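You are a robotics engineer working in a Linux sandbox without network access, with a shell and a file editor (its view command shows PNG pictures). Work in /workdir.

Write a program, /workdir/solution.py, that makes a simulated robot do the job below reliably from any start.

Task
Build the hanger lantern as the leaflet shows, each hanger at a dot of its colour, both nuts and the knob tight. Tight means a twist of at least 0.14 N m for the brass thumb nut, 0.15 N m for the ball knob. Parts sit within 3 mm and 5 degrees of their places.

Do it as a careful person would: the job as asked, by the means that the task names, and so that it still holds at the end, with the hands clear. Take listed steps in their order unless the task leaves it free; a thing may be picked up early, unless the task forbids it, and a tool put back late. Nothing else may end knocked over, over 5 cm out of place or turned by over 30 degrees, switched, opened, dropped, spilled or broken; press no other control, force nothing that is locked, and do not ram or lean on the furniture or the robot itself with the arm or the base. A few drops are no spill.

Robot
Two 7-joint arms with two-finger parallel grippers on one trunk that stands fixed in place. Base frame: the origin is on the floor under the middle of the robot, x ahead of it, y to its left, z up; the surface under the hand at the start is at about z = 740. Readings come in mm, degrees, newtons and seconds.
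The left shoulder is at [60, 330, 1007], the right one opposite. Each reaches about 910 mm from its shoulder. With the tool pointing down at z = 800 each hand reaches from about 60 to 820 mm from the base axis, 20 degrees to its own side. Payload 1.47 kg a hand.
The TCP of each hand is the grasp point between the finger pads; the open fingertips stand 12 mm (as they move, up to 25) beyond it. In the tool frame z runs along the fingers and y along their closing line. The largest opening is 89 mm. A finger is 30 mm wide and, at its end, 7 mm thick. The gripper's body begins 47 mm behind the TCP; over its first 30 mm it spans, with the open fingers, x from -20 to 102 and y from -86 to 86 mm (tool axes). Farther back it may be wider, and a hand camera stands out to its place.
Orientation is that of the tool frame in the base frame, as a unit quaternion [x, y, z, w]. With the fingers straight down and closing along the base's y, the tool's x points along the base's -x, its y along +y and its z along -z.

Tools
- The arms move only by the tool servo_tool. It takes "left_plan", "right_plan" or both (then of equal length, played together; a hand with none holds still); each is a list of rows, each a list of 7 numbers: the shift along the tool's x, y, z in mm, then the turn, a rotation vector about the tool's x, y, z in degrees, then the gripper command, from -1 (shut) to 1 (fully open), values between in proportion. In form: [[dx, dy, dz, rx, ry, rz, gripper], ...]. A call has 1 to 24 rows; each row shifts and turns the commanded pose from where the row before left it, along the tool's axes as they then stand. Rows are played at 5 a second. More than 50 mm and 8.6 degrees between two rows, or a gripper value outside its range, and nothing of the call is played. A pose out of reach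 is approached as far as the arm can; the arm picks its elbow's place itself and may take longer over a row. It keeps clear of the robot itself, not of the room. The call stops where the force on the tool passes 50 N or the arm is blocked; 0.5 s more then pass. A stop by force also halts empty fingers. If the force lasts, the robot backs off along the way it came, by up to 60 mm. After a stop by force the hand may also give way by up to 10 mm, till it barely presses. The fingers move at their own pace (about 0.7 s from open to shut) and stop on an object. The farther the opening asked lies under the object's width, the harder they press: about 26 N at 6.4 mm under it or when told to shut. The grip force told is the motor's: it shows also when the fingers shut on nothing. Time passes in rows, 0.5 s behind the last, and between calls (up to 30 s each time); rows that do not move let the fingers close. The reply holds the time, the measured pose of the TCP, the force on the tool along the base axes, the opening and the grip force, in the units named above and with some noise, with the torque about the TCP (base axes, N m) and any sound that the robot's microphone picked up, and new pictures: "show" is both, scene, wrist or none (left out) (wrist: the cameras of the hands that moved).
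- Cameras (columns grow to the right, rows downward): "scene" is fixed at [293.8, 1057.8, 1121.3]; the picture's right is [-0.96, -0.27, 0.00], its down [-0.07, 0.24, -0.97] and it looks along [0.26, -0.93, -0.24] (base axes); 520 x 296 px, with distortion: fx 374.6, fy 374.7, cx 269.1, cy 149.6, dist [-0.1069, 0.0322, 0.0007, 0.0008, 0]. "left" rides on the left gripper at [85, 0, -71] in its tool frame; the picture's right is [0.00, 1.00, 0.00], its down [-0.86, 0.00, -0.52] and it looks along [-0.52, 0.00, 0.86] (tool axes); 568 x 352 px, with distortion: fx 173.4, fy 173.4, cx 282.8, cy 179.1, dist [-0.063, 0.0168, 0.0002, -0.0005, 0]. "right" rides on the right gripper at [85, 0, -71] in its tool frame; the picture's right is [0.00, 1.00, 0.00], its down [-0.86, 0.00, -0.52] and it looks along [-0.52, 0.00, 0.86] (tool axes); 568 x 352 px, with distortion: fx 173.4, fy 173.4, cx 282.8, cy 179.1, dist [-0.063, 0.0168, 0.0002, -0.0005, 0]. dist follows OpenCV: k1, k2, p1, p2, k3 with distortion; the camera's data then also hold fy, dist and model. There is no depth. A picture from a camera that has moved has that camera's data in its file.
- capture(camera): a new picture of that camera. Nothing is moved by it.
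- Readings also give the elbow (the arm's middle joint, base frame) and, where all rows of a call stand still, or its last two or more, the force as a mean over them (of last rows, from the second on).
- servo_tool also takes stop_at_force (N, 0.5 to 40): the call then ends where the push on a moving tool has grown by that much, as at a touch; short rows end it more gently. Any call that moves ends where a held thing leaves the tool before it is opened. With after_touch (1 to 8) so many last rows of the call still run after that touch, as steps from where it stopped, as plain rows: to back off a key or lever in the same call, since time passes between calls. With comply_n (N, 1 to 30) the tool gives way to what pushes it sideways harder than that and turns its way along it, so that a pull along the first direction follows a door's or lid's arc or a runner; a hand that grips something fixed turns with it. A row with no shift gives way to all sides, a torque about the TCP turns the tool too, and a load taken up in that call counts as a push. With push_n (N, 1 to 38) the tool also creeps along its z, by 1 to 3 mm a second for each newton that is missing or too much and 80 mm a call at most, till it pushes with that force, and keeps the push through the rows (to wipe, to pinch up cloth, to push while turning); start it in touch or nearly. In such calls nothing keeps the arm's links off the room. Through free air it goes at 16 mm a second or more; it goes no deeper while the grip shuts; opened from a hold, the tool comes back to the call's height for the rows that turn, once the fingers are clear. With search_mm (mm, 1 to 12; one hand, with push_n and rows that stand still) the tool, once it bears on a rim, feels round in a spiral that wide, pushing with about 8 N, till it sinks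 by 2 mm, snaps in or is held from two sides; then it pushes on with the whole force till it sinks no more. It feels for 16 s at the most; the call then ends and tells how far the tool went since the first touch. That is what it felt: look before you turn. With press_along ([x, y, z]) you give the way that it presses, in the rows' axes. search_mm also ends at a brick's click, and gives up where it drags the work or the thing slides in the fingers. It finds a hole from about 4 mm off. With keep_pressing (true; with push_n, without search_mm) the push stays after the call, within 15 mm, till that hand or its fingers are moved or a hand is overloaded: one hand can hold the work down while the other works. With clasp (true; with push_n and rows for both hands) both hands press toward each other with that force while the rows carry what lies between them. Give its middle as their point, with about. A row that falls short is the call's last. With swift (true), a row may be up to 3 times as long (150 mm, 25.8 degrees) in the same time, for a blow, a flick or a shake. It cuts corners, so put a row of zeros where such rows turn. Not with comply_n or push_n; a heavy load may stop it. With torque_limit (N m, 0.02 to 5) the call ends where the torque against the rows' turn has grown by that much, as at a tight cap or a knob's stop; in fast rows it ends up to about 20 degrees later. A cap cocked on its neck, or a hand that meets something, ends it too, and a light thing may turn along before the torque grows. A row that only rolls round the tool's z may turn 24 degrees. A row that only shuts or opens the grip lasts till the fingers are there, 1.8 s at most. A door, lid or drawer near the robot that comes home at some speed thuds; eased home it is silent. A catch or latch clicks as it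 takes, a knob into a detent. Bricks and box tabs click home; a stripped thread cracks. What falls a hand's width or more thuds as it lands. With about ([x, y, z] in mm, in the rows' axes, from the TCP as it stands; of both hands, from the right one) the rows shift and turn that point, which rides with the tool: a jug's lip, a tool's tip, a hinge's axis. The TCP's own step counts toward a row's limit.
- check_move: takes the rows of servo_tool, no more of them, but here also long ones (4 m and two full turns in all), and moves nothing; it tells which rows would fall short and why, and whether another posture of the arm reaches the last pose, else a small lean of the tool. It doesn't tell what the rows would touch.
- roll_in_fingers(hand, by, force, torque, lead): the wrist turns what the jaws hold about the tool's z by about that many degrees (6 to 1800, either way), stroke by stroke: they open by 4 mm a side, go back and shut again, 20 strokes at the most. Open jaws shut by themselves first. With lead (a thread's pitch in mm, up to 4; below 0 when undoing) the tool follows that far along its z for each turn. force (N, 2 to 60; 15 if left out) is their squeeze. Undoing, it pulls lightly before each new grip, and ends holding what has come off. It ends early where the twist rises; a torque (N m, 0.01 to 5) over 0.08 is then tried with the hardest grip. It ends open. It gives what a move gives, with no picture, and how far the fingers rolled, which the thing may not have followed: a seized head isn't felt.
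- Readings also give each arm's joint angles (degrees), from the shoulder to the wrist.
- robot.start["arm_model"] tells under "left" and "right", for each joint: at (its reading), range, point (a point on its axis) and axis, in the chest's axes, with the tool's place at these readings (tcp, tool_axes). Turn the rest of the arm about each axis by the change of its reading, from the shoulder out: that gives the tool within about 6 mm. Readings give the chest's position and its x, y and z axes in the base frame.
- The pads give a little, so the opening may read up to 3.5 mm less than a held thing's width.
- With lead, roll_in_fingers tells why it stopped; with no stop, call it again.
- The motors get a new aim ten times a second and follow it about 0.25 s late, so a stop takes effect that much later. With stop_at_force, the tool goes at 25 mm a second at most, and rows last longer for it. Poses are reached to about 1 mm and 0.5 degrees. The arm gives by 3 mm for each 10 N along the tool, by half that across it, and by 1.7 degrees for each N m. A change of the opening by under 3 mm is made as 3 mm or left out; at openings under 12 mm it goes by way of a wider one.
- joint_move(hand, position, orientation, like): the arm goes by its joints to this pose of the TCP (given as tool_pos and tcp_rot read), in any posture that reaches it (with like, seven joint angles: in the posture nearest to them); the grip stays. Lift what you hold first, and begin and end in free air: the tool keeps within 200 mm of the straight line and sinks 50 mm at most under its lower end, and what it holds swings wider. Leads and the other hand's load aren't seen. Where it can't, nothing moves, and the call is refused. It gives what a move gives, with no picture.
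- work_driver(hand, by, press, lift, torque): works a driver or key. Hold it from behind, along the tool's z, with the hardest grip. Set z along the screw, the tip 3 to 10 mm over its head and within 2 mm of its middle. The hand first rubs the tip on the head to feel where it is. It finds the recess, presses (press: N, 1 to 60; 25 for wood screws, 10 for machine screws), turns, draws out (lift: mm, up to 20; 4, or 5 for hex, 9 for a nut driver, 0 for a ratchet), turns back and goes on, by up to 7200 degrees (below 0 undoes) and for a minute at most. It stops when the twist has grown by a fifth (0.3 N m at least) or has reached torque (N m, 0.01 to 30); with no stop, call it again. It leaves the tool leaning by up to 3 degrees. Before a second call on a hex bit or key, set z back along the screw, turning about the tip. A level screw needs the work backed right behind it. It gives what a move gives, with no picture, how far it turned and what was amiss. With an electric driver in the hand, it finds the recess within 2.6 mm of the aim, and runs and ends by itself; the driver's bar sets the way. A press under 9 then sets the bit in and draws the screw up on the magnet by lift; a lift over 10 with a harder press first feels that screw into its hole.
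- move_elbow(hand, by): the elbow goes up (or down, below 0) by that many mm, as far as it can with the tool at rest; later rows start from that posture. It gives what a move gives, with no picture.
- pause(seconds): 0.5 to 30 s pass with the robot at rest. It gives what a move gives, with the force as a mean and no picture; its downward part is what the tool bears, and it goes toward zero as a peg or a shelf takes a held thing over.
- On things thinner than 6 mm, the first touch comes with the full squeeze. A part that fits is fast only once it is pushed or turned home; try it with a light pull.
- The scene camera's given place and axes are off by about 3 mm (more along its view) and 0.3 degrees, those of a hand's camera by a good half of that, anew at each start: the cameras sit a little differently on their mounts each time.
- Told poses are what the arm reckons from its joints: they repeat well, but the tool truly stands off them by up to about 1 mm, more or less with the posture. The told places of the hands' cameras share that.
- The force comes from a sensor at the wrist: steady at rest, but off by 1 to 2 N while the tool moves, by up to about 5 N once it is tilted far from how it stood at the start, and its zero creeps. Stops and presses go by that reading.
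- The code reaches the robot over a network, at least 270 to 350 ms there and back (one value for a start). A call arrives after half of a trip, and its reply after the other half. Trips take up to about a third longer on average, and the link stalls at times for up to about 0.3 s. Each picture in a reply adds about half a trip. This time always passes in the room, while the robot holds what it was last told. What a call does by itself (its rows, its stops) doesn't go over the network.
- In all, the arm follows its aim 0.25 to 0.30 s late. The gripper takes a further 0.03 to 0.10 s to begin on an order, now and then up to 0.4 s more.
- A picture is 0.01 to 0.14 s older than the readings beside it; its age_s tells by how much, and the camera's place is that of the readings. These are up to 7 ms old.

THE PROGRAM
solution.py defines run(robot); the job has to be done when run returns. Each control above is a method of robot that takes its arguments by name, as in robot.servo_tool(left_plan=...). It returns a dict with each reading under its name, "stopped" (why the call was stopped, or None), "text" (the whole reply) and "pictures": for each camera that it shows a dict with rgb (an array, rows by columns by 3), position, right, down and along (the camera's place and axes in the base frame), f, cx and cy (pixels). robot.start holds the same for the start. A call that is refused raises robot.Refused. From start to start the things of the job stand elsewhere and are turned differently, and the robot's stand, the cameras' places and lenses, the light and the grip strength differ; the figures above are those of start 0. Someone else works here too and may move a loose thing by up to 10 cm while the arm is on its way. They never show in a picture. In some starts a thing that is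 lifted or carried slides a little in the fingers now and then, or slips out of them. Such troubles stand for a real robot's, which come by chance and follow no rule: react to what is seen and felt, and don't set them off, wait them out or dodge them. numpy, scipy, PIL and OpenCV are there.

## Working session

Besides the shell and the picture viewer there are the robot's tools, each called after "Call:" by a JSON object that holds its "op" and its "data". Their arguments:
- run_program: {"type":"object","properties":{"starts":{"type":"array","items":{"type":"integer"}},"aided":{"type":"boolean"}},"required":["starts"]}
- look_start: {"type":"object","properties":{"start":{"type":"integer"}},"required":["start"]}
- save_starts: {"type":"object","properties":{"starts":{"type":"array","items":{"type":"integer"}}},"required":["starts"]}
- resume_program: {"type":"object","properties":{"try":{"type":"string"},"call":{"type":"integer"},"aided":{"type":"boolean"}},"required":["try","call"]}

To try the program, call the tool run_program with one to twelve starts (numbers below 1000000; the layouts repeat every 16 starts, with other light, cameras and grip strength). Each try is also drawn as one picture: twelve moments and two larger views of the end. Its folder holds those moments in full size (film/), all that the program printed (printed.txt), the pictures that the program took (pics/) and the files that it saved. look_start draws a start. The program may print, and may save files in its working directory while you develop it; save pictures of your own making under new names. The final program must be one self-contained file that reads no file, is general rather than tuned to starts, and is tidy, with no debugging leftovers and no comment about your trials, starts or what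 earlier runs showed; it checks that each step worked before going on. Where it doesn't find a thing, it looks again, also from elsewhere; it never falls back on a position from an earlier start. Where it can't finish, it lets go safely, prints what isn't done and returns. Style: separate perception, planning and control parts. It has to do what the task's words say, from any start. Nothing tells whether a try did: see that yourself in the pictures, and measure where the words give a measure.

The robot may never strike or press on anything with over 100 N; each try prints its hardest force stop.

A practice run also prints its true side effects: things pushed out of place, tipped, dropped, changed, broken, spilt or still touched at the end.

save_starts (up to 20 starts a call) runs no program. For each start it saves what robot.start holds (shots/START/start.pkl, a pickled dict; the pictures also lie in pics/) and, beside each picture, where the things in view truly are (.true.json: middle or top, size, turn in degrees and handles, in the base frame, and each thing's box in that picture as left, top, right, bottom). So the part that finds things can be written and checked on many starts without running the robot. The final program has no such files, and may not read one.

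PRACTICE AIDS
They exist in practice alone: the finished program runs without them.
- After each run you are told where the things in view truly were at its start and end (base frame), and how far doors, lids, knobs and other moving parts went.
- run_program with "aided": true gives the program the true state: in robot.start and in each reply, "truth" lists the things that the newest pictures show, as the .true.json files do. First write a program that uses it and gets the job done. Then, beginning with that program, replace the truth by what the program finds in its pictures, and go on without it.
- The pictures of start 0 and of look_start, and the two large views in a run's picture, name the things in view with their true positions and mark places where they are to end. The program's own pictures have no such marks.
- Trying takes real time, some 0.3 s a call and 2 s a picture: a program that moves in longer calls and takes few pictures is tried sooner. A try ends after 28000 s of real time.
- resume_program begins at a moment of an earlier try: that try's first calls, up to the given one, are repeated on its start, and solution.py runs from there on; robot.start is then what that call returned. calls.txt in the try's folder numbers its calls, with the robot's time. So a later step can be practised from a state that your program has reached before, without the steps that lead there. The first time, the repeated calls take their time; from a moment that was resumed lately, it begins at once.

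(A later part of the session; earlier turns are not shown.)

```bash
cd /workdir && cat src/40_kin.py src/42_bench.py src/50_plan.py
```

```text
# ======================================================================================================
# Planning
# ======================================================================================================

class Kinematics:
    """One arm's joints. All methods take any number of leading axes."""

    STRAIGHT, FOLDED, GIRTH = 23.0, 162.0, 60.0
    SEEDS = np.array([[0, 10, 0, 100, *wrist] for wrist in
                      ((0, 60, 0), (-90, 60, 110), (90, 60, -110), (0, -50, 0), (60, -70, -40), (-60, -70, 40))], float)

    def __init__(self, start, side):
        model = start["arm_model"][side]
        chest = Pose(np.array(start["chest position"], float), np.array(start["chest axes"], float).T)
        self.zero = np.array(model["at"], float)
        self.limits = np.array(model["range"], float)
        self.points = chest @ model["point"]
        self.axes = unit(np.array(model["axis"]) @ chest.R.T)
        self.tool = chest @ Pose(np.array(model["tcp"], float), np.array(model["tool_axes"], float).T)
        self.cross = np.cross(np.eye(3), self.axes[:, None])
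        self.shoulder = self.points[0]

    def forward(self, q):
        """Tool position and axes, and a point on each joint's axis with its direction."""
        angles = np.radians(q - self.zero)[..., None, None]
        turns = np.eye(3) + np.sin(angles) * self.cross + (1 - np.cos(angles)) * (self.cross @ self.cross)
        turn, shift = np.broadcast_to(np.eye(3), q.shape[:-1] + (3, 3)), np.zeros(3)
        points, axes = [], []
        for joint in range(7):
            points.append(turn @ self.points[joint] + shift)
            axes.append(turn @ self.axes[joint])
            turn = turn @ turns[..., joint, :, :]
            shift = points[-1] - turn @ self.points[joint]
        return turn @ self.tool.p + shift, turn @ self.tool.R, np.stack(points, -2), np.stack(axes, -2)

    def pose(self, q):
        return Pose(*self.forward(np.asarray(q, float))[:2])

    def inverse(self, position, axes, seed, rounds=30):
        """Joint angles near the seed, with its upper-arm roll, and whether they reach the pose."""
        q = np.array(seed, float)
        for _ in range(rounds):
            at, facing, points, joints = self.forward(q)
            twist = rotvec((axes @ facing.swapaxes(-1, -2)).reshape(-1, 3, 3)).reshape(at.shape)
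            error = np.concatenate([position - at, 200 * np.radians(twist)], -1)
            jacobian = np.concatenate([np.cross(joints, at[..., None, :] - points), 200 * joints], -1)
            jacobian[..., 2, :] = 0
            normal = jacobian.swapaxes(-1, -2) @ jacobian + 9 * np.eye(6)
            step = np.degrees(jacobian @ np.linalg.solve(normal, error[..., None]))[..., 0]
            q += step * np.minimum(1, 25 / (np.abs(step).max(-1, keepdims=True) + 1e-9))
            q[..., 3] = np.maximum(q[..., 3], self.STRAIGHT + 1)
        q[..., [4, 6]] = wrap(q[..., [4, 6]])
        return q, np.linalg.norm(error, axis=-1) < 0.5

    def postures(self, position, axes):
        """Elbow-up joint angles for each of the wrist's ways of reaching the poses."""
        seeds = np.broadcast_to(self.SEEDS, position.shape[:-1] + self.SEEDS.shape).copy()
        wrist = position - 247 * axes[..., 2] - self.shoulder
        seeds[..., 0] = self.axes[0, 2] * np.degrees(np.arctan2(wrist[..., 1], wrist[..., 0]))[..., None]
        return self.inverse(position[..., None, :], axes[..., None, :, :], seeds)

    def room(self, q):
        """How far the joints are from their ends, a stretched or folded elbow and a straight wrist."""
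        ends = np.minimum(q - self.limits[:, 0], self.limits[:, 1] - q).min(-1)
        return np.minimum.reduce([ends, q[..., 3] - self.STRAIGHT, self.FOLDED - q[..., 3], np.abs(q[..., 5]) + 5])

    def links(self, q):
        """The middles of balls that cover the arm from the shoulder to the flange."""
        _, facing, points, axes = self.forward(q)
        shoulder, top, elbow, wrist, flange = (points[..., joint, :] for joint in (1, 2, 3, 4, 6))
        corner = wrist + axes[..., 4, :] * ((elbow - wrist) * axes[..., 4, :]).sum(-1, keepdims=True)
        forearm = [corner + share * (wrist - corner) for share in np.linspace(0, 1, 7)]
        return np.stack([(shoulder + top) / 2, top, elbow, elbow - 65 * axes[..., 3, :], *forearm,
                         flange - 55 * facing[..., 2]], -2)


@dataclass(eq=False)
class Piece:
    """One part. Once it is fitted it has a seat, which is a pose in the lantern's frame."""

    kind: Kind
    pose: Pose
    seat: Pose = None
    tight: bool = False

    @property
    def solids(self):
        return [solid.at(self.pose) for solid in self.kind.shape.solids]

    @property
    def heart(self):
        return self.pose @ self.kind.look.spots.mean(0)

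    def grips(self, tilt, ahead):
        """Pairs of its pose, with either end up if it lies on its side, and the tool's pose in that frame."""
        kind = self.kind
        if self.pose.tilt < 45:
            return [(self.pose, kind.grip(side, tilt, ahead)) for side in kind.sides]
        ends = [self.pose] + [self.pose @ Pose(kind.reversible * Z, rot(X, 180))] * bool(kind.reversible)
        middle = (kind.floor + 6) * Z
        return [(end, end.inv @ upright(end @ middle - middle, azimuth_of(end.R[:, 2])) @ kind.grip(side, way * tilt))
                for end in ends for side in (0, 180) for way in (1, -1)]


class Bench:
    """What is known of where things are."""

    def __init__(self, site):
        self.site = self.lantern = site
        self.play = upright(0 * Z)
        self.pieces, self.racks, self.parked, self.dots = [], [], {}, {}
        self.base_seen, self.in_hand = False, []

    def loose(self, *kinds):
        return [piece for piece in self.pieces if not piece.seat and piece.kind in kinds]

    def fitted(self, *kinds):
        return [piece for piece in self.pieces if piece.seat and piece.kind in kinds]

    def lacking(self, kind):
        return kind.count - sum(piece.kind is kind for piece in self.pieces + self.in_hand)

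    def unseen(self):
        """Where things may stand that are not known yet, or no longer."""
        if not self.base_seen:
            return [WHOLE_AREA]
        return [area for area, kinds in ((PARTS_AREA, (CANDLES, SLEEVES)), (RACKS_AREA, HANGER_KINDS))
                if any(map(self.lacking, kinds))]

    def place_of(self, kind, seat):
        """Where a seat is. What rides on the disc or leans in its slots shares the disc's play."""
        low, high, slot = self.lantern @ seat, self.lantern @ self.play @ seat, DISC_SEAT * Z
        if kind in HANGER_KINDS:
            return low.turned(rot(np.cross(Z, high @ slot - low @ slot) / DISC_SEAT, np.degrees(1)), low.p)
        return high if kind in (DISCS, LIDS, KNOBS) else low

    def free_seats(self, kind):
        taken = [piece.seat.p for piece in self.fitted(kind)]
        seats = [seat for seat in kind.seats if not any(np.allclose(seat.p, place) for place in taken)]
        return [seat for seat in seats if kind not in HANGER_KINDS or self.dots[seat] == kind.look.paint]

    def set_lantern(self, lantern, play):
        self.lantern, self.play = lantern, play
        for piece in self.pieces:
            if piece.seat:
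                piece.pose = self.place_of(piece.kind, piece.seat)

    def built(self, but=()):
        fitted = [solid for piece in self.pieces if piece.seat and piece not in but for solid in piece.solids]
        return fitted + [solid.at(self.lantern) for solid in BASE.solids if BASE not in but]

    def around(self, but=()):
        loose = [solid for piece in self.pieces if not piece.seat and piece not in but for solid in piece.solids]
        return loose + self.racks + [solid.at(self.site) for solid in JIG + RAILS]

    def things(self, but=()):
        return self.built(but) + self.around(but)

    def obstacles(self, arm, but=()):
        """All that is in an arm's way, with the other arm where it rests."""
        room = [solid.at(self.site) for solid in (TABLE, BOARD, LEAFLET, SHELVES, *self.unseen())]
        return self.things(but) + room + sum((body for other, body in self.parked.items() if other is not arm), [])


def steps_between(start, goal, shift, turn):
    angle = np.linalg.norm(rotvec(start.R.T @ goal.R))
    return int(max(1, np.ceil(np.linalg.norm(goal.p - start.p) / shift), np.ceil(angle / turn)))


def nearest_on(poses, tool):
    """The pose on the lines from pose to pose that is nearest to the tool."""
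    line = [start.toward(goal, share) for start, goal in zip(poses, poses[1:]) for share in np.linspace(0, 1, 11)]
    return min(line, key=lambda pose: np.linalg.norm(pose.p - tool.p) + np.linalg.norm(pose.R - tool.R) * 30)


def backed(tool, distance):
    return tool - distance * tool.R[:, 2]


def stop_before(place, hold, stop):
    """The tool's pose with the held part so far behind, to the right of and over its place."""
    tool = place @ hold.inv
    right = unit(flat(tool.R[:, 1]))
    return tool + np.array([-np.cross(Z, right), right, Z]).T @ stop


def swept(tool, angle, about, axis=Z):
    """The tool's poses as it turns about an axis."""
    return [tool.turned(rot(axis, share * angle), about) for share in (1 / 3, 2 / 3, 1)]


def carries(hanger, hold, gate):
    """Ways for a hanger just lifted from its rack: round the corner into the aisle beside it, and along to the gate."""
    place, middle = hanger.inv @ (gate @ hold).p, upright(37.5 * X)
    sense = np.sign(place[1])
    for side in (-1, 1):
        for straight, deep in ((25, 30), (35, 20), (45, 10)):
            start, end = upright(side * straight * X), upright(side * np.array([70, -sense * deep, 0]), -90 * sense)
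            poses = [middle @ start.toward(end, share) @ middle.inv for share in (0, 1 / 3, 2 / 3, 1)]
            poses.append(poses[-1] + (place[1] - poses[-1].p[1] - 15 * sense) * Y)
            yield [hanger @ pose @ hold.inv for pose in (upright(0 * Z), *poses)]


@dataclass(frozen=True, eq=False)
class Plan:
    """A way of the tool from pose to pose, what it is for, and the joint angles and opening at its first pose."""

    way: list
    aim: object = None
    cost: float = 0.0
    q: np.ndarray = None
    opening: float = 0.0


class Planner:
    """Chooses ways and postures for one arm that keep clear of what is on the bench."""

    JOINT_ROOM, WORK_GAP, TRANSIT_GAP, EASY = 3.0, 1.2, 15.0, 14.0
    FLIP, LADEN_FLIP = 1.0, 10.0           # what it costs to turn the wrist over on the way to a plan

    def __init__(self, arm, bench):
        self.arm, self.bench = arm, bench
        inward = -10 * np.sign(arm.shoulder[1])
        rest = Pose(arm.shoulder + 330 * heading(inward) + 125 * Z, lean(inward, 10))
        self.home = Plan([rest], q=arm.postures(rest.p, rest.R)[0][0])
        self.stay(self.home)

    def stay(self, plan):
        """Tells the bench that the arm stays where the plan ends while the other one works."""
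        girth = self.arm.GIRTH
        links = [drum(girth, z - girth, z + girth, at=(x, y)) for x, y, z in self.arm.links(self.end_of(plan))]
        self.bench.parked[self.arm] = links + [solid.at(plan.way[-1]) for solid in gripper(plan.opening)]

    def end_of(self, plan):
        return self.arm.inverse(plan.way[-1].p, plan.way[-1].R, plan.q)[0]

    def gaps(self, q, bodies, solids):
        """For each posture and solid, how near the arm or one of the bodies that ride on the tool comes."""
        places, axes = self.arm.forward(q)[:2]
        links = self.arm.links(q)
        middles = places[:, None] + np.array([body.pose.p for body in bodies]) @ axes.swapaxes(1, 2)
        sizes = np.array([np.linalg.norm(body.half) for body in bodies])
        skins = [body.skin(np.clip(body.half.max() / 4.2, 5, 12)) for body in bodies]
        gaps = np.empty((len(q), len(solids)))
        for gap, solid in zip(gaps.T, solids):
            gap[:] = np.minimum(solid.distance(links).min(1) - self.arm.GIRTH, 2 * self.TRANSIT_GAP)
            for skin, near in zip(skins, (solid.distance(middles) - sizes < self.TRANSIT_GAP).T):
                if near.any():
                    points = places[near, None] + skin @ axes[near].swapaxes(1, 2)
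                    gap[near] = np.minimum(gap[near], solid.distance(points).min(1))
        return gaps

    def follow(self, ways):
        """Joint angles along the ways, in each posture that reaches; whose way each is; and each sample's leg."""
        poses, legs = [[way[0] for way in ways]], [0]
        for leg in range(1, len(ways[0])):
            count = max(steps_between(way[leg - 1], way[leg], 14, 8) for way in ways)
            poses += [[way[leg - 1].toward(way[leg], (i + 1) / count) for way in ways] for i in range(count)]
            legs += [leg] * count
        places, axes = (np.array([[getattr(pose, part) for pose in row] for row in poses]) for part in "pR")
        q, reached = self.arm.postures(places[0], axes[0])
        track, whose = q[reached][None], np.nonzero(reached)[0]
        for place, facing in zip(places[1:], axes[1:]):
            if len(whose):
                q, reached = self.arm.inverse(place[whose], facing[whose], track[-1], rounds=6)
                track, whose = np.concatenate([track, q[None]])[:, reached], whose[reached]
        return track, whose, np.array(legs)

    def rank(self, plans, near, opening, but=(), load=(), laden=0, margin=WORK_GAP):
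        """Those of the plans that the arm can follow clear of things, the easiest first.

        The load has to be clear as well, up to the pose that is numbered by laden.
        """
        track, whose, legs = self.follow([plan.way for plan in plans])
        room = self.arm.room(track).min(0, initial=25)
        strain = 0.3 * (25 - room) + 0.015 * np.abs(track[0] - near).sum(-1) + 0.03 * np.abs(track[..., 4]).max(0)
        strain += (self.LADEN_FLIP if load else self.FLIP) * (track[0, :, 5] * near[5] < 0)
        best = list({whose[i]: i for i in np.argsort(-strain) if room[i] > self.JOINT_ROOM}.values())
        if not best:
            return []
        solids = self.bench.obstacles(self.arm, but)
        gaps = np.hstack([self.gaps(part[:, best].reshape(-1, 7), bodies, solids).reshape(len(part), len(best), -1).min(0)
                          for part, bodies in ((track, gripper(opening)), (track[legs <= laden], load)) if bodies])
        costs = strain[best] + (np.maximum(9 - gaps, 0) ** 2).sum(-1) / 10
        return sorted([replace(plans[whose[i]], cost=plans[whose[i]].cost + cost, q=track[0, i], opening=opening)
                       for i, cost, gap in zip(best, costs, gaps.min(-1)) if gap >= margin], key=lambda plan: plan.cost)

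    def route(self, start, goal, opening, load):
        """The postures to pass through by joint moves from the start to the goal, or None."""
        bodies, solids = gripper(opening) + load, self.bench.obstacles(self.arm)
        nodes = np.array([start, goal, self.home.q, *self.withdrawn(start), *self.withdrawn(goal)])
        ends, end_gaps = self.arm.forward(nodes[:2])[0], self.gaps(nodes[:2], bodies, solids).min(-1)
        effort = (np.abs(nodes[:, None] - nodes)[..., :6].max(-1) + 25) * (1 - np.eye(len(nodes)))

        def free(a, b):
            q = np.linspace(a, b, int(np.abs(b - a).max() / 1.2) + 2)
            places = self.arm.forward(q)[0]
            away = np.linalg.norm(places[:, None] - ends, axis=-1)
            needed = np.minimum(self.TRANSIT_GAP, (end_gaps - 1.5 + 0.2 * np.maximum(away - 30, 0)).min(-1))
            return all((self.gaps(q[part], bodies, solids).min(-1) >= needed[part]).all()
                       for part in (np.s_[::7], np.s_[:]))

        queue, done = [(0.0, 0.0, [0])], set()
        while queue:
            _, spent, path = heapq.heappop(queue)
            if path[-1] not in done and (len(path) == 1 or free(*nodes[path[-2:]])):
                if path[-1] == 1:
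                    return [q for a, b in zip(nodes[path], nodes[path[1:]]) for q in self.split(a, b)]
                done.add(path[-1])
                for node, total in enumerate(spent + effort[path[-1]]):
                    heapq.heappush(queue, (total + effort[node, 1], total, path + [node]))
        return None

    def split(self, start, goal):
        """A joint move in pieces, none of which bows out or sags much."""
        places = self.arm.forward(np.linspace(start, goal, 15))[0]
        bow = np.linalg.norm(places - np.linspace(places[0], places[-1], 15), axis=-1).max()
        if bow < 140 and places[:, 2].min() > places[[0, -1], 2].min() - 30:
            return [goal]
        return self.split(start, (start + goal) / 2) + self.split((start + goal) / 2, goal)

    def withdrawn(self, q):
        """Postures like this one that are higher, nearer to the shoulder or farther from the lantern."""
        tool = self.arm.pose(q)
        inward, outward = unit(flat(self.arm.shoulder - tool.p)), unit(flat(tool.p - self.bench.lantern.p))
        places = np.array([tool.p + up * Z + back * inward + out * outward for up, back, out in (
            (40, 0, 0), (110, 0, 0), (10, 70, 0), (60, 70, 0), (130, 70, 0), (60, 170, 0), (200, 30, 0), (220, 160, 0),
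            (320, 90, 0), (10, 0, 60), (120, 0, 80), (260, 40, 90))])
        found, reached = self.arm.inverse(places, tool.R[None], np.tile(q, (len(places), 1)))
        return found[reached & (self.arm.room(found) > self.JOINT_ROOM)]

    def looks(self, point, rays, distance, near, opening, but=()):
        """Poses from which the camera sees the point along one of the rays, above the picture's middle."""
        plans = []
        for ray in rays:
            eye = point - distance * ray
            if not hidden(eye, point[None], self.bench.things(but), 3)[0]:
                plans += [Plan([Pose(eye, pointing(ray) @ rot(Z, roll) @ rot(X, -12)) @ MOUNT.inv], ray)
                          for roll in range(0, 360, 20)]
        return self.rank(plans, near, opening, margin=self.TRANSIT_GAP) if plans else []

    def picking(self, piece, seat):
        """Ways to take the piece in a grip with which it can also be set in its seat.

        Their aim is the piece's pose and the tool's pose in that frame.
        """
        kind, found = piece.kind, []
        for order, tilt in enumerate(kind.leans):
            for ahead in kind.aheads:
                plans = [Plan([backed(frame @ grip, kind.clear), frame @ grip, frame @ grip + LIFT * Z], (frame, grip))
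                         for frame, grip in piece.grips(tilt, ahead)]
                for pick in self.rank(plans, self.home.q, kind.width + OPEN_BY, but=[piece])[:4]:
                    frame, grip = pick.aim
                    for place in self.placing(piece, frame + LIFT * Z, grip.inv, seat, pick.q)[:1]:
                        found.append(replace(pick, cost=pick.cost + place.cost + 2 * order))
            if any(plan.cost < self.EASY + 4 * order for plan in found):
                break
        return sorted(found, key=lambda plan: plan.cost)

    def placing(self, piece, lifted, hold, seat, near, margin=WORK_GAP):
        """Ways to bring the held piece to its seat and leave it there.

        Their aim is the seat, turned as it is to be met, the turn that starts a threaded piece, and the poses
        that lead a hanger from its rack to the lantern.
        """
        kind, plans = piece.kind, []
        for turn in kind.turns:
            turned = seat @ upright(0 * Z, turn)
            place = self.bench.place_of(kind, turned)
            way_in = [stop_before(place, hold, stop) for stop in kind.stops]
            landed = stop_before(place, hold, (0, 0, kind.rest))
            lead_ins = list(carries(lifted, hold, way_in[0])) if kind in HANGER_KINDS else [[]]
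            for twist in (96, 40) if kind.torque else (0,):
                twisting = swept(landed, -twist, place.p)
                way = [*way_in, landed, *twisting, backed(twisting[-1], kind.clear)]
                plans += [Plan(lead_in + way, (turned, twist, lead_in), 4.0 * (twist == 40)) for lead_in in lead_ins]
        load = [solid.at(hold) for solid in kind.shape.solids]
        opening = kind.width + kind.release - 2 * kind.shy
        return self.rank(plans, near, opening, but=[piece], load=load, laden=len(lead_ins[0]) + 1, margin=margin)

    def screwing(self, piece, tilt, angle, near):
        """Ways for clockwise strokes on a nut or knob. Their aim is the grip, as it is once that is home, and the angle."""
        kind, plans = piece.kind, []
        for side in ALL_ROUND:
            grip = kind.grip(side, tilt)
            tool = grip + piece.pose.p
            plans.append(Plan([backed(tool, kind.clear - 10), tool, *swept(tool, -angle, piece.pose.p)], (grip, angle)))
        return self.rank(plans, near, kind.width + kind.release, but=[piece])

    def turning(self, angle, tilt, near):
        """Ways to turn the lantern with open fingers that push on both nuts. The tool tilts away from the shoulder."""
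        lantern, sense, plans = self.bench.lantern, np.sign(angle), []
        slope = rot(unit(np.cross(lantern.p - self.arm.shoulder, Z)), tilt)
        tip = lantern @ ((DISC_SEAT + DISC_TOP + 3 + 0.85 * tilt) * Z)
        for side in (0, 180):
            axes = slope @ lean(lantern.yaw + side - sense * (SPANNER_TRAIL + SPANNER_SLACK), 0)
            tool = Pose(tip - fingertip(SPANNER_GAP) * axes[:, 2], axes)
            turning = swept(tool, angle + sense * SPANNER_SLACK, tip, slope @ Z)
            eased = swept(turning[-1], -sense * 6, tip, slope @ Z)[-1]
            plans.append(Plan([backed(tool, 36), tool, *turning, eased, backed(eased, 36)]))
        return self.rank(plans, near, SPANNER_GAP, but=[BASE, *self.bench.fitted(NUTS)])

    def pressing(self, near):
        """Ways to bring the shut fingers just over the base's rim, between two sockets, to hold it down."""
        plans = []
        for side in range(0, 360, 45):
            for tilt in (45, 60, 75):
                axes = lean(side + 180, tilt)
                tip = 77 * heading(side) + (BASE_TOP + 7) * Z + PAD * axes[:, 0]
                tool = self.bench.lantern @ Pose(tip - fingertip(0) * axes[:, 2], axes)
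                plans.append(Plan([backed(tool, 60), tool]))
        return self.rank(plans, near, 0.0)
```

```bash
cd /workdir && cat src/60_hand.py; sed -n 1,200p src/70_job.py
```

```text
# ======================================================================================================
# Control
# ======================================================================================================

class Hand:
    """Moves one arm and its fingers. Its aim is the commanded pose, its pose the measured one.

    Its hold is the held part's pose in the tool frame as last seen; the known hold is what each new look starts from.
    """

    ROWS, ROW_TURN, ROW_ROLL = 24, 8.4, 24.0
    STOP_WORDS = ("row's line", "the torque grew")

    def __init__(self, robot, side, bench):
        self.robot, self.side = robot, side
        self.planner = Planner(Kinematics(robot.start, side), bench)
        self.lens, self.piece = Lens(), None
        self.hold = self.known_hold = None
        self._read(robot.start)
        self.aim, self.opening = self.pose, self.gap

    def _read(self, reply):
        place, facing, self.q, self.force, self.torque = (
            np.array(reply[f"{self.side}_{name}"], float)
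            for name in ("tool_pos", "tcp_rot", "joint angles", "force", "torque"))
        self.pose, self.gap = Pose(place, Rotation.from_quat(facing).as_matrix()), reply[f"{self.side}_finger_gap"]

    def _check_grip(self):
        if self.piece and self.gap < self.piece.kind.width - 4:
            piece, self.piece = self.piece, None
            piece.pose = self.pose @ self.hold
            raise Slipped(f"the {piece.kind.name} slipped out of the fingers")

    @property
    def posture(self):
        return self.planner.arm.inverse(self.pose.p, self.pose.R, self.q)[0]

    @property
    def load(self):
        return [solid.at(self.hold) for solid in self.piece.kind.shape.solids] if self.piece else []

    def look(self):
        view = View(self.robot.capture(camera=self.side)["pictures"][self.side], self.lens, MOUNT, self.gap)
        if np.linalg.norm(view.tool.p - self.aim.p) > 1.6:
            self.aim = view.tool
        return view

    def play(self, steps, **manner):
        """Passes through pairs of a pose and an opening. Tells whether a stop that the manner asks for ended it."""
        for start in range(0, len(steps), self.ROWS):
            aims, rows = [self.aim], []
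            for pose, self.opening in steps[start:start + self.ROWS]:
                step = aims[-1].inv @ pose
                shift, turn = step.p.round(1), rotvec(step.R).round(1)
                aims.append(aims[-1] @ Pose(shift, rot(turn, 1)))
                rows.append([*shift.tolist(), *turn.tolist(), float(2 * self.opening / FULLY_OPEN - 1)])
            try:
                reply = self.robot.servo_tool(**{f"{self.side}_plan": rows}, **manner)
            except self.robot.Refused as refusal:
                raise Trouble(f"a move of the {self.side} arm was refused ({refusal})") from refusal
            self._read(reply)
            touched, stalled = (bool(reply["stopped"]) and words in reply["text"] for words in self.STOP_WORDS)
            astray = reply["stopped"] or "out of reach" in reply["text"]
            self.aim = nearest_on(aims, self.pose) if touched else self.pose if astray else aims[-1]
            self._check_grip()
            if touched or stalled:
                return True
            if astray:
                raise Trouble(f"the {self.side} arm did not get through ({reply['stopped'] or 'out of reach'})")
        return False

    def go(self, *poses, pace=30.0, **manner):
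        """Moves in straight lines, at so many mm a row."""
        steps = []
        for start, goal in zip((self.aim, *poses), poses):
            count = steps_between(start, goal, pace, self.ROW_TURN)
            steps += [(start.toward(goal, (i + 1) / count), self.opening) for i in range(count)]
        return self.play(steps, **manner)

    def creep(self, *poses):
        """Moves slowly, and backs off if it touches anything."""
        start = self.aim
        if self.go(*poses, pace=5, stop_at_force=5):
            self.go(start, pace=10)
            raise Trouble(f"the {self.side} hand touched something on its way")

    def feel(self, pose):
        """Moves toward the pose till it touches lightly."""
        return self.go(pose, pace=2, stop_at_force=3)

    def fingers(self, opening):
        if opening != self.opening:
            self.play([(self.aim, opening)])

    def bear_down(self, force):
        """Finds what is just under the fingertips, and keeps pressing on it till the hand is moved."""
        if not self.feel(self.aim - 14 * Z):
            raise Trouble(f"the {self.side} hand finds nothing to hold down")
        self.play([(self.aim, self.opening)] * 8, push_n=force, keep_pressing=True, press_along=(-self.aim.R[2]).tolist())
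        self.aim = self.pose

    def route(self, plan):
        """The postures on the way to a plan's first pose, or None if there is no free way."""
        if np.linalg.norm(plan.way[0].p - self.pose.p) < 8 and np.abs(plan.q - self.posture).max() < 25:
            return []
        return self.planner.route(self.posture, plan.q, self.gap if self.piece else plan.opening, self.load)

    def travel(self, plan):
        """Goes to a plan's first pose by joint moves, clear of what is on the bench."""
        route = self.route(plan)
        if route is None:
            raise Trouble(f"there is no free way for the {self.side} arm")
        if not self.piece:
            self.fingers(plan.opening)
        for q in route:
            self._swing(q)
        if not route:
            self.go(plan.way[0])

    def _swing(self, q, halvings=2):
        goal = self.planner.arm.pose(q)
        try:
            reply = self.robot.joint_move(hand=self.side, position=goal.p.tolist(), like=q.tolist(),
                                          orientation=Rotation.from_matrix(goal.R).as_quat().tolist())
        except self.robot.Refused as refusal:
            if not halvings:
                raise Trouble(f"the {self.side} arm cannot get there ({refusal})") from refusal
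            self._swing((self.q + q) / 2, halvings - 1)
            return self._swing(q, halvings - 1)
        self._read(reply)
        self.aim = self.pose if reply["stopped"] else goal
        self._check_grip()
        if reply["stopped"]:
            raise Trouble(f"the {self.side} arm did not get through ({reply['stopped']})")

    def screw(self, angle, about, **manner):
        """Turns what the fingers hold clockwise about an upright axis, following the thread."""
        return self.play([(pose, 0.0) for pose in self._arc(angle, about, PITCH)], **manner)

    def stroke(self, start, about, opening, angle, **manner):
        """Takes a new grip at the start and screws on by the angle. Tells whether a torque limit ended it."""
        turned = (start.yaw - self.aim.yaw + 60) % 360 - 60
        self.play([(pose, opening) for pose in (self.aim, *self._arc(-turned, about, 0.0), start)] + [(start, 0.0)])
        stalled = self.screw(angle, about, **manner)
        if stalled:
            self.fingers(opening)
            self.aim = self.pose
        return stalled

    def _arc(self, angle, about, lead):
        rolling = self.aim.R[2, 2] < -0.9999
        parts = np.linspace(0, angle, 1 + int(np.ceil(abs(angle) / (self.ROW_ROLL if rolling else self.ROW_TURN))))[1:]
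        if rolling:
            return [self.aim @ upright(lead * part / 360 * Z, part) for part in parts]
        return [self.aim.turned(rot(Z, -part), about) - lead * part / 360 * Z for part in parts]


def feasible(offers):
    """From pairs of a hand and its plans, each hand with each of its best plans that it has a free way to."""
    return ((hand, plan) for hand, plans in offers for plan in plans[:4] if hand.route(plan) is not None)


def first_plan(offers):
    for hand, plan in feasible(offers):
        return hand, plan
    raise Trouble("no arm reaches there clear of other things")


# ======================================================================================================
# The job
# ======================================================================================================

def rays_down(slope):
    """Lines of sight from all round that fall at this slope."""
    return [np.cos(np.radians(slope)) * heading(azimuth) - np.sin(np.radians(slope)) * Z for azimuth in range(0, 360, 45)]


class Scout:
    """Takes the cameras to where they can see, and keeps the bench up to date."""

    # Where to look down from, in the site's frame. The first ones of each list are always used.
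    BASE_EYES = ((0, 40, 440), (-110, 130, 420), (90, 130, 400), (-60, -60, 420))
    PART_EYES = ((-170, 190, 311), (-170, 350, 311), (10, 350, 311), (10, 190, 311))
    RACK_EYES = ((-190, -300, 421), (-50, -260, 421))
    SWEEP = [(x, y, 0) for x, ys in ((-170, (150, 300, 450)), (-20, (450, 300, 170)), (130, (170, 320))) for y in ys]

    def __init__(self, bench):
        self.bench = bench

    def look_down(self, hand, eye):
        """A view of what lies under this point of the site, from straight above or nearly so."""
        ground = self.bench.site @ flat(eye)
        for rays in ([-Z], rays_down(78), rays_down(64)):
            for _, plan in feasible([(hand, hand.planner.looks(ground, rays, eye[2], hand.posture, hand.opening))]):
                hand.travel(plan)
                return [hand.look()]
        return []

    def look_round(self, hand, point, distance, slope=55, but=()):
        """Two views of a point, about a quarter turn apart."""
        views, rays = [], rays_down(slope) + rays_down(slope + 18)
        while len(views) < 2:
            offers = ((hand, hand.planner.looks(point, some, farther * distance, hand.posture, hand.opening, but))
                      for farther in (1, 1.35) for some in (rays[:len(rays) // 2], rays))
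            _, plan = next(feasible(offers), (None, None))
            if not plan:
                break
            hand.travel(plan)
            views.append(hand.look())
            rays = [ray for ray in rays if abs(unit(flat(ray)) @ unit(flat(plan.aim))) < 0.5]
        return views

    def find_base(self, hand):
        bench, views = self.bench, []
        for eye in self.BASE_EYES:
            views += self.look_down(hand, eye)
            for _, base in search(views, BASE_LOOK, bench.site.p, (220, 220)) if views else ():
                bench.site = bench.lantern = upright(base.p, wrap(base.yaw, 180))
                bench.base_seen = True
                return views
        raise Trouble("the lantern's base is not to be seen")

    def calibrate(self, hand, views):
        """Sets the hand's camera right from views with open fingers and two more of the base. Gives them all."""
        hand.fingers(25.0)
        views = views + self.look_round(hand, self.bench.lantern @ (100 * Z), 290, 62, but=[BASE])
        hand.lens, base = calibrate(views, self.bench.lantern)
        views = [view.through(hand.lens) for view in views]
        if support(views[-2:], BASE, base) < LIKELY:
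            raise Trouble(f"the {hand.side} camera does not show the base clearly")
        self.bench.lantern = upright(base.p, base.yaw)
        return views

    def survey_parts(self, hand):
        bench = self.bench
        views = self.calibrate(hand, self.find_base(hand))
        bench.site = bench.lantern
        bench.dots = dict(zip(SOCKETS, dot_paints(views, bench.lantern)))
        hand.fingers(0.0)
        views = sum((self.look_down(hand, eye) for eye in self.PART_EYES), [])
        for kind in LOOSE_KINDS:
            self.note(views, kind, bench.site @ [-10, 250, 0], (250, 320))

    def leave_shelves(self, hand):
        """A hand that starts at the shelves first comes straight out of them."""
        site = self.bench.site
        nearest = min(solid.at(site.inv @ hand.pose).skin(20)[:, 1].min() for solid in gripper(hand.gap))
        if nearest < SHELF_FRONT + 5:
            hand.creep(hand.aim + (SHELF_FRONT + 10 - nearest) * site.R[:, 1])

    def survey_racks(self, hand):
        bench = self.bench
        self.leave_shelves(hand)
        views = self.calibrate(hand, sum((self.look_down(hand, eye) for eye in self.RACK_EYES), []))
        for kind in HANGER_KINDS:
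            self.note(views[:-2], kind, bench.site @ [-60, -310, 0], (170, 140))
        bench.racks = [RACK.at(hanger.pose) for hanger in bench.loose(*HANGER_KINDS)]

    def note(self, views, kind, middle, span):
        """Adds to the bench such parts of the kind as it lacks and the views show in this area."""
        bench = self.bench
        lacking = bench.lacking(kind)
        middle = flat(middle) + bench.site.p[2] * Z
        others = [solid for solid in bench.things() if solid not in bench.racks]
        poses = search(views, kind.look, middle, span, lacking, others, TABLE.at(bench.site)) if lacking and views else []
        found = [Piece(kind, pose) for _, pose in poses]
        bench.pieces += found
        return found

    def inspect(self, hand, piece, moves=2):
        """The piece as close views show it, where it was or nearby, or None."""
        bench, kind = self.bench, piece.kind
        hand.fingers(min(kind.width + OPEN_BY, 45.0))
        views = self.look_round(hand, piece.heart, 170 if kind.small else 230, but=[piece])
        bench.pieces.remove(piece)
        for span in (30, 140):
            for seen in self.note(views, kind, piece.pose.p, span)[:1]:
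                moved = np.linalg.norm(seen.heart - piece.heart) > 25
                return self.inspect(hand, seen, moves - 1) if moved and moves else seen
        return None

    def locate(self, hand, kind):
        """The nearest loose part of the kind. If none is where it was seen, the bench is swept for one."""
        bench, eyes = self.bench, list(self.SWEEP)
        while bench.loose(kind) or eyes:
            if not bench.loose(kind):
                eye = eyes.pop(0) + (215 if kind.small else 320) * Z
                self.note(self.look_down(hand, eye), kind, bench.site @ eye, 130)
                continue
            piece = min(bench.loose(kind), key=lambda piece: np.linalg.norm(piece.pose.p - bench.lantern.p))
            piece = piece if kind in HANGER_KINDS else self.inspect(hand, piece)
            if piece:
                return piece
        raise Trouble(f"no {kind.name} is to be seen")

    def sight_hold(self, hand):
        """Measures how the part sits in the fingers."""
        view = hand.look()
        if hand.piece:
            hand.hold, slid = track_hold(view, hand.piece.kind, hand.known_hold, self.bench.things())
            hand.known_hold = hand.hold if slid else hand.known_hold
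        return view

    def sight(self, hand, turns=(0,)):
        """Measures the lantern, and the part in the fingers, from where the hand is."""
        bench, view = self.bench, self.sight_hold(hand)
        bench.set_lantern(*track_lantern([view], bench, [solid.at(view.tool) for solid in hand.load], turns))
        return view

    def measure(self, views, piece, least=0.8 * LIKELY):
        """A piece's pose near where it should be, or None if the views don't show it there."""
        if not views:
            return None
        look, others = piece.kind.look, self.bench.things([piece])
        doubt = (1.2, 1.2, 0.5, 0.01, 0.01, 0.01) if piece.kind.small else (1.5, 1.5, 1.0, *np.minimum(look.doubt[3:], 1.5))
        pose = fit(views, look.shape, piece.pose, doubt, others)
        return pose if likeness(views, look, pose, others) > least else None


class Job:
    """Builds the lantern part by part, in the leaflet's order."""

    TRIES = 4
    WORKPLACE = np.array([580.0, 40.0, 749.0])
    STATION = -112.5                       # the side of the site from which hangers are set in
    HOPS = ((0, 0), (0, 0), (1.5, 0), (-1.5, 0), (0, 1.4), (0, -1.4), (3, 0), (-3, 0),
            (1.8, 1.8), (-1.8, -1.8), (1.8, -1.8), (-1.8, 1.8))
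    SEATED = 3.3
    HOLD_DOWN, FREE_TURNS, MOST_TURNS = 15.0, 5.4, 8
    SNUG, SPARE_TORQUE = 0.11, 0.005

    def __init__(self, robot):
        self.bench = Bench(upright(self.WORKPLACE))
        self.scout = Scout(self.bench)
        self.left, self.right = self.hands = [Hand(robot, side, self.bench) for side in ("left", "right")]
        self.surveyed = False

    def survey(self):
        self.scout.survey_parts(self.left)
        self.scout.survey_racks(self.use(self.right))
        self.surveyed = True

    def advance(self):
        """Does the next thing that is to do. Tells whether there was one."""
        if not self.surveyed:
            self.survey()
            return True
        for kind in LEAFLET_ORDER:
            slack = [piece for piece in self.bench.fitted(kind) if kind.torque and not piece.tight]
            if slack:
                self.tighten(slack[0])
                return True
            if len(self.bench.fitted(kind)) < kind.count:
                self.add(kind)
                return True
        return False

    def build(self):
        """Goes on to the end. A step that fails is begun anew from what is then to be seen, a few times."""
        failures = 0
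        while True:
            try:
                if not self.advance():
                    return self.finish()
                failures = 0
            except Trouble as trouble:
```

```bash
cd /workdir && sed -n 200,500p src/70_job.py; cat exp/trace.py
```

```text
            except Trouble as trouble:
                failures += 1
                if failures == self.TRIES:
                    raise
                print(f"Trying again, as {trouble}.")

    def use(self, hand):
        """Clears the way for a hand by sending the other one home."""
        for other in self.hands:
            if other is not hand:
                self.park(other)
        return hand

    def park(self, hand):
        home = hand.planner.home
        if np.linalg.norm(hand.pose.p - home.way[0].p) > 5:
            hand.travel(home)
        hand.planner.stay(home)

    def add(self, kind):
        if kind is LIDS:
            self.turn_lantern(self.bench.site.yaw, 8.0)
        seat = self.present_dot(kind) if kind in HANGER_KINDS else self.bench.free_seats(kind)[0]
        hands = [self.right] if kind in HANGER_KINDS else self.hands
        piece = self.scout.locate(self.use(hands[0]), kind)
        hand, plan = first_plan((hand, hand.planner.picking(piece, seat)) for hand in hands)
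        try:
            self.move(self.use(hand), piece, plan, seat)
        except Slipped:
            over_seat = np.linalg.norm(flat(piece.pose.p - self.bench.place_of(kind, seat).p)) < 8
            self.withdraw(hand, piece)
            if not over_seat:
                piece.pose = kind.look.lies[0] + flat(piece.pose.p) + self.bench.site.p[2] * Z
                raise
            piece.seat = seat
        self.confirm(hand, piece, kind.rest)

    def move(self, hand, piece, picking, seat):
        """Takes the piece to its seat, or back if it won't go there."""
        trail = []
        try:
            self.take(hand, piece, picking)
            self.bring(hand, seat, trail)
        except Trouble:
            if hand.piece:
                self.put_back(hand, picking, trail)
            raise

    def take(self, hand, piece, plan):
        kind, (frame, grip) = piece.kind, plan.aim
        hand.travel(plan)
        seen = self.scout.measure([hand.look()], piece)
        if not seen:
            raise Trouble(f"the {kind.name} is no longer where it was")
        frame, piece.pose = seen @ piece.pose.inv @ frame, seen
        hover, grasp = backed(frame @ grip, kind.clear), frame @ grip
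        hand.go(hover)
        hand.creep(grasp)
        hand.fingers(0.0)
        if abs(hand.gap - kind.width) > 2.5:
            hand.fingers(kind.width + OPEN_BY)
            hand.go(hover, pace=10)
            raise Trouble(f"the fingers did not close on the {kind.name} as they should")
        self.bench.pieces.remove(piece)
        self.bench.in_hand, hand.piece = [piece], piece
        hand.hold = hand.known_hold = grip.inv + (hand.pose.inv @ grasp.p) * [1, 0, 1]
        hand.go(grasp + LIFT * Z, pace=10)
        self.scout.sight_hold(hand)

    def bring(self, hand, seat, trail):
        """Carries the held part to its seat, lowers it in and leaves it there. Notes its way in on the trail."""
        bench, piece, kind = self.bench, hand.piece, hand.piece.kind
        _, plan = first_plan((hand, hand.planner.placing(piece, hand.aim @ hand.hold, hand.hold, seat, hand.posture, margin))
                             for margin in (Planner.WORK_GAP, -3.0))
        seat, twist, lead_in = plan.aim
        hand.travel(plan)
        hand.go(*plan.way[1:len(lead_in) + 1])
        trail += plan.way[:len(lead_in) + 1]
        self.approach(hand, seat, trail)
        self.lower(hand, seat)
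        if twist:
            hand.go(hand.aim - 0.7 * Z)
            hand.screw(twist, (hand.aim @ hand.hold).p)
        piece.seat, piece.pose = seat, bench.place_of(kind, seat) + kind.rest * Z
        self.let_go(hand)

    def approach(self, hand, seat, trail):
        """Goes from the first stop before the seat to the last, and measures at each."""
        kind = hand.piece.kind
        self.scout.sight(hand)
        for stop in kind.stops[1:]:
            hand.creep(stop_before(self.bench.place_of(kind, seat), hand.hold, stop))
            trail.append(hand.aim)
            (self.scout.sight_hold if kind.covers else self.scout.sight)(hand)

    def lower(self, hand, seat):
        """Lowers the held part into its seat. Where it lands beside its guide, it is lifted and tried a little aside.

        A threaded part is first set on the thread's tip on purpose: that is the level under which it has to sink.
        """
        kind = hand.piece.kind
        gauge = [(0, 4.8)] if kind.torque else []
        for hop in (*gauge, *self.HOPS[bool(gauge):]):
            place = self.bench.place_of(kind, seat)
            over, under = (stop_before(place, hand.hold, (*hop, up)) for up in (kind.entry + 4, kind.rest - 6))
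            hand.go(over, pace=3)
            height = self.sink(hand, place, under)
            if hop not in gauge and height < (kind.entry - 1.3 if kind.torque else self.SEATED):
                return
            if abs(height - kind.entry) < 5:
                hand.hold = hand.known_hold = hand.hold + (kind.entry - height) * hand.pose.R[2]
            hand.go(over, pace=5)
            if kind.covers:
                hand.go(*[stop_before(place, hand.hold, stop) for stop in kind.stops[::-1]], pace=12)
                self.approach(hand, seat, [])
            else:
                self.scout.sight(hand)
        raise Trouble(f"the {kind.name} does not go into its seat")

    def sink(self, hand, place, under):
        """Goes down as far as the held part will, shaking it where it catches.

        Gives its height over its place, which is not a number if it has met nothing.
        """
        kind = hand.piece.kind
        for shake in (0.8, 1.3, 1.8, None):
            if not hand.feel(under):
                return np.nan
            height = ((hand.pose @ hand.hold).p - place.p)[2]
            on_rim = shake == 0.8 and kind not in HANGER_KINDS
            if not shake or kind.torque or not self.SEATED <= height < kind.entry + (1.5 if on_rim else -2.5):
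                return height
            pressed = hand.aim - 0.8 * Z
            hand.go(*[(pressed + shake * heading(60 * i)).turned(rot(Z, shake * np.sin(2.1 * i)), place.p)
                      for i in range(12)], pressed)

    def put_back(self, hand, picking, trail):
        """Goes back along the trail and sets the held part down where it was taken, or else on what is under it."""
        place = hand.piece.pose
        try:
            hand.go(*trail[::-1], pace=8)
            hand.travel(replace(picking, way=picking.way[-1:], q=hand.planner.end_of(picking)))
            for hop in self.HOPS[1:]:
                hand.go(stop_before(place, hand.hold, (*hop, LIFT - 8)), pace=10)
                if self.sink(hand, place, stop_before(place, hand.hold, (*hop, -14))) < 10:
                    break
        except Trouble:
            if not hand.piece:
                raise
            hand.go(hand.aim - 400 * Z, pace=4, stop_at_force=3)
            hand.piece.pose = hand.pose @ hand.hold
        self.let_go(hand)

    def let_go(self, hand):
        piece, hand.piece = hand.piece, None
        self.withdraw(hand, piece)

    def withdraw(self, hand, piece):
        """Opens the fingers a little and takes them away from the piece that they held."""
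        kind = piece.kind
        self.bench.pieces.append(piece)
        self.bench.in_hand = []
        aside = hand.aim + kind.shy * hand.aim.R[:, 1]
        hand.play([(aside, kind.width + kind.release)] * 3)
        hand.go(backed(aside, kind.clear), pace=10)

    def confirm(self, hand, piece, height=0.0):
        """Checks by picture that a part that was just left is at this height over its seat."""
        kind, bench = piece.kind, self.bench
        for looks in (lambda: [self.scout.sight(hand)],
                      lambda: self.scout.look_round(hand, piece.heart, 200, but=[BASE, *bench.pieces])):
            views = looks()
            piece.pose = bench.place_of(kind, piece.seat) + height * Z
            seen = self.scout.measure(views, piece, FAINT)
            if seen and np.linalg.norm(seen.p - piece.pose.p) < 3.2 and (piece.pose.inv @ seen).tilt < 4:
                return
        if not piece.tight:
            piece.seat, piece.pose = None, seen or piece.pose
        piece.tight = False
        raise Trouble(f"the {kind.name} is not in its place")

    def tighten(self, piece):
        """Screws a nut or the knob home with one hand, while the other keeps the base from turning along."""
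        hand, plan, helper, pressing = self.team_for(piece)
        helper.travel(pressing)
        try:
            helper.creep(pressing.way[1])
            self.screw_home(hand, piece, plan, helper)
        finally:
            self.park(hand)
            helper.go(helper.aim + 7 * Z, pressing.way[0], pace=10)
            self.park(helper)

    def team_for(self, piece):
        """A hand with a plan for the strokes, and the other with one to hold the base down out of its way."""
        for hand in self.hands:
            self.park(hand)
        for tilt, angle, (hand, helper) in product((0, 4, 8, 12, 18), (240, 168, 120, 96, 72), (self.hands, self.hands[::-1])):
            if hand.planner.screwing(piece, tilt, angle, hand.posture):
                for _, pressing in feasible([(helper, helper.planner.pressing(helper.posture))]):
                    helper.planner.stay(pressing)
                    for _, plan in feasible([(hand, hand.planner.screwing(piece, tilt, angle, hand.posture))]):
                        return hand, plan, helper, pressing
                    self.park(helper)
        raise Trouble(f"the arms cannot get at the {piece.kind.name} to tighten it")

    def screw_home(self, hand, piece, plan, helper):
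        """Runs it down, then has the base held and goes on till the wrist has twice felt the torque asked for.

        A stop by torque springs back a little, so two strokes follow in which the pads slip.
        """
        kind, (grip, angle), stalls = piece.kind, plan.aim, []
        hand.travel(plan)
        self.scout.sight(hand)
        hand.creep(grip + piece.pose.p)
        stroke, short = partial(hand.stroke, hand.aim, piece.pose.p, plan.opening), min(angle, 120)
        try:
            for _ in range(int(self.FREE_TURNS * 360 / angle)):
                if stroke(angle, torque_limit=self.SNUG):
                    break
            helper.bear_down(self.HOLD_DOWN)
            while sum(stalls[-3:]) < 2:
                stalls.append(stroke(short, torque_limit=kind.torque + self.SPARE_TORQUE))
                if len(stalls) * short > self.MOST_TURNS * 360 or hand.gap < kind.width - 3:
                    raise Trouble(f"the {kind.name} does not get tight")
            stroke(short)
            stroke(short)
        finally:
            hand.fingers(plan.opening)
            hand.go(backed(hand.aim, kind.clear), pace=10)
        piece.tight = True
        self.confirm(hand, piece)

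    def present_dot(self, kind):
        """Turns a free dot of the hanger's colour to the station, and gives its seat.

        The yellow ones are brought round one way and the teal ones the other, which ends about where it began.
        """
        bench, sense = self.bench, 1 if kind is YELLOWS else -1
        yaws = {seat: bench.site.yaw + self.STATION - seat.yaw for seat in bench.free_seats(kind)}
        seat = min(yaws, key=lambda seat: (sense * (yaws[seat] - bench.lantern.yaw) + 30) % 360)
        self.turn_lantern(yaws[seat], 5.0)
        return seat

    def turn_lantern(self, yaw, tolerance):
        """Turns the lantern in its jig, with open fingers that push on the two nuts."""
        bench = self.bench
        for _ in range(self.TRIES):
            angle = np.clip(wrap(yaw - bench.lantern.yaw), -100, 100)
            if abs(angle) < tolerance:
                return
            hand, plan = first_plan((hand, hand.planner.turning(angle, tilt, hand.posture))
                                    for tilt in (0, 1.5, 3, 4.5) for hand in self.hands[::-1])
            self.use(hand).travel(plan)
            planned = bench.lantern
            self.scout.sight(hand)
            above, down, *turning, eased, clear = (pose + bench.lantern.p - planned.p for pose in plan.way)
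            hand.go(above)
            hand.creep(down)
            hand.go(*turning, eased)
            hand.go(clear, pace=10)
            bench.set_lantern(upright(bench.lantern.p, bench.lantern.yaw + angle), bench.play)
            self.scout.sight(hand, turns=(0, -4, 4, -8, 8))
        raise Trouble("the lantern does not turn as it should")

    def finish(self):
        for hand in self.hands:
            self.park(hand)

    def give_up(self):
        for hand in self.hands:
            with suppress(Trouble):
                if hand.piece:
                    self.let_go(hand)
                self.park(hand)

    def undone(self):
        lacking = [f"{kind.count - len(self.bench.fitted(kind))} x {kind.name} not fitted" for kind in LEAFLET_ORDER
                   if len(self.bench.fitted(kind)) < kind.count]
        return lacking + [f"{piece.kind.name} not tight" for piece in self.bench.fitted(NUTS, KNOBS) if not piece.tight]


def run(robot):
    job = Job(robot)
    try:
        job.build()
        print("The lantern is built.")
    except Trouble as trouble:
        job.give_up()
        print(f"Stopped, as {trouble}. Not done: {', '.join(job.undone()) or 'the last check'}.")


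# ---------------------------------------------------------------- dev wrapper
import sys, pickle, time, traceback, os
np.set_printoptions(precision=1, suppress=True, linewidth=220)
G = globals()
def names():
    d = {id(v): k for k, v in G.items() if isinstance(v, (type, Kind, Look, Shape, Solid)) and not k.startswith('_')}
    d.update({id(s): ('SOCKETS', i) for i, s in enumerate(SOCKETS)})
    return d
class Proxy:
    def __init__(s, robot): s.r, s.n, s.t, s.start, s.Refused, s.truth, s.last = robot, 0, 0, robot.start, robot.Refused, [], None
    def __getattr__(s, k):
        def f(**kw):
            try: r = getattr(s.r, k)(**kw)
            except s.Refused as e:
                print('  REFUSED', k, str(e)[:300]); raise
            s.n += 1; s.t = r.get('t', s.t); s.truth = r.get('truth', s.truth)
            if k != 'capture':
                s.last = r
                ex = [l for l in r['text'].split('\n') if not l.startswith(('t:', 'left_', 'right_', 'chest', 'left joints', 'right joints')) and "row's line" not in l and not l.startswith('truth')]
                if ex: print('  TEXT', s.n, *[e[:220] for e in ex])
            return r
        return f
class Pk(pickle.Pickler):
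    def persistent_id(s, o): return 'ROBOT' if isinstance(o, Proxy) else s.nm.get(id(o))
class Un(pickle.Unpickler):
    def persistent_load(s, k): return RB if k == 'ROBOT' else G[k[0]][k[1]] if isinstance(k, tuple) else G[k]
def save(job, name):
    with open(name, 'wb') as f:
        p = Pk(f); p.nm = names(); p.dump((RB.n, job))
def ps(p): return f'{p.p} y{p.yaw:.1f} t{p.tilt:.1f}' if p else None
def at(): return f'#{RB.n} {RB.t:.0f}s'
def tell(*nm, near=None):
    for t in RB.truth:
        if any(n in t['name'] for n in nm) and (near is None or np.linalg.norm(np.array(t['centre'][:2]) - near[:2]) < 60):
            print('       truth', t['name'], t['centre'], t['yaw'], t['tilt'], t['foot_top_z'])
def hook(owner, name, after=None, before=None):
    f = G[name] if owner is None else getattr(owner, name)
    def g(*a, **k):
        b = before(*a, **k) if before else None
        t = time.process_time(); r = f(*a, **k)
        if after: after(r, b, time.process_time() - t, *a, **k)
        return r
    if owner is None: G[name] = g
    else: setattr(owner, name, g)
def hs(h): return f'{h.side[0]} p{h.pose.p} e{h.pose.p - h.aim.p} F{h.force} Tz{h.torque[2]:.2f} gap{h.gap}'
hook(Hand, '_swing', lambda r, b, t, h, q, *a: print('  ', at(), 'jm', hs(h), 'q', h.q.round().astype(int).tolist()))
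hook(Hand, 'play', lambda r, b, t, h, st, **k: print('  ', at(), f'{"TOUCH" if r else "play"}{len(st)}', hs(h)))
hook(Hand, 'look', lambda r, b, t, h: print('  ', at(), 'look', h.side, 'off', r.tool.p - b.p), lambda h: h.aim)
def d_hold(r, b, t, view, kind, hold, others):
    r, slid = r
    if slid: print('     SLID')
    print('     hold', r.p, 'd', (r.p - hold.p).round(1), 'rot', rotvec(r.R @ hold.R.T), f'sup {support([view], kind.shape, view.tool @ r, others):.2f} world', ps(view.tool @ r))
    tell(kind.name, near=(view.tool @ r).p)
hook(None, 'track_hold', d_hold)
def d_lant(r, b, t, views, bench, held=(), turns=(0,)):
    print('     lantern', ps(r[0]), 'top', r[0] @ (240 * Z), 'play', r[1].p[:2], f'{r[1].yaw:.1f} sup {support(views, BASE, r[0], bench.things([BASE]) + list(held)):.2f}',
          *[f'{support(views, p.kind.shape, r[0] @ r[1] @ p.seat, bench.things([p]) + list(held)):.2f}' for p in bench.fitted(DISCS, LIDS)])
    if len(turns) > 1: tell('base')
hook(None, 'track_lantern', d_lant)
hook(None, 'dot_paints', lambda r, *a: print('  DOTS', r[:2]))
hook(None, 'calibrate', lambda r, b, t, *a: print('  CAL', r[0].seat.p, rotvec(r[0].seat.R).round(2).tolist(), ps(r[1])))
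hook(None, 'search', lambda r, b, t, views, look, middle, span, count=1, others=(), table=None: print('  SEARCH', look.paint, len(views), middle, span, f'{t:.1f}s', *[f'\n      {s:.2f} {ps(p)}' for s, p in r]))
def d_meas(r, b, t, s, views, piece, *a):
    if not views: return print("     measure: no views")
    print('     measure', piece.kind.name, ps(r), 'd', r and r.p - piece.pose.p, f'like {likeness(views, piece.kind.look, r or piece.pose, s.bench.things([piece])):.2f}'); tell(piece.kind.name, near=piece.pose.p)
hook(Scout, 'measure', d_meas)
def desc(t): return f'az{azimuth_of(np.cross(Z, t.R[:, 1])):.0f} l{np.degrees(np.arctan2(t.R[2, 0], -t.R[2, 2])):.0f}'
hook(None, 'first_plan', lambda r, b, t, o: print('  PLAN', r[0].side, desc(r[1].way[1]), f'c{r[1].cost:.0f}', r[1].q.round().astype(int).tolist(), f'{t:.1f}s'))
hook(Job, 'sink', lambda r, b, t, *a: print(f'     HEIGHT {r:.1f}'))
hook(Hand, 'stroke', lambda r, b, t, h, st, *a, **k: print(f'     stroke {r} {wrap(st.yaw - h.pose.yaw):.0f} Tz{h.torque[2]:.2f} grip', RB.last[h.side + '_finger_force']))
hook(Job, 'team_for', lambda r, b, t, *a: print('  TEAM', r[0].side, desc(r[1].way[1]), r[1].aim[1], f'c{r[1].cost:.0f} hold', desc(r[3].way[1]), f'c{r[3].cost:.0f} {t:.1f}s'))
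for nm in ('add', 'tighten', 'turn_lantern', 'take', 'bring', 'lower', 'confirm', 'put_back'):
    hook(Job, nm, before=lambda j, *a, nm=nm: print('==' if nm in ('add', 'tighten') else ' -', at(), nm, *[x.name if isinstance(x, Kind) else x.kind.name if isinstance(x, Piece) else round(x) for x in a if isinstance(x, (Kind, Piece, float))]))
real_run, real_advance, real_survey, real_init = run, Job.advance, Job.survey, Job.__init__
def advance(job):
    save(job, f'ck_{RB.n}.pkl')
    if STOP and STOP(job): raise KeyboardInterrupt
    return real_advance(job)
Job.advance = advance
def run(robot):
    global RB
    RB = Proxy(robot); out = sys.stdout; sys.stdout = open('log.txt', 'w', buffering=1); t0 = time.time()
    if RESUME.endswith('pkl'):
        print('START KEYS', list(robot.start)[:4], robot.start.get('t'))
        n, old = Un(open(RESUME, 'rb')).load(); RB.n = n
        def init(job, robot):
            job.surveyed = True; job.__dict__.update(old.__dict__)
            if 'unseen' in job.bench.__dict__: del job.bench.unseen; job.bench.base_seen=True; job.bench.in_hand=[]
            for h in job.hands:
                if f'{h.side}_tool_pos' in robot.start: h._read(robot.start)
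                if not isinstance(h.planner.home, Plan): h.planner = Planner(h.planner.arm, job.bench)
        Job.__init__ = init
    try: real_run(RB)
    except KeyboardInterrupt: print('dev stop')
    except Exception: print(traceback.format_exc())
    print('END', at(), f'real {time.time() - t0:.0f}')
    sys.stdout = out
    print(*[l[:200] for l in open('log.txt').read().split('\n') if l[:1] not in ' =' or l.startswith('  File')][-8:], sep='\n')
```

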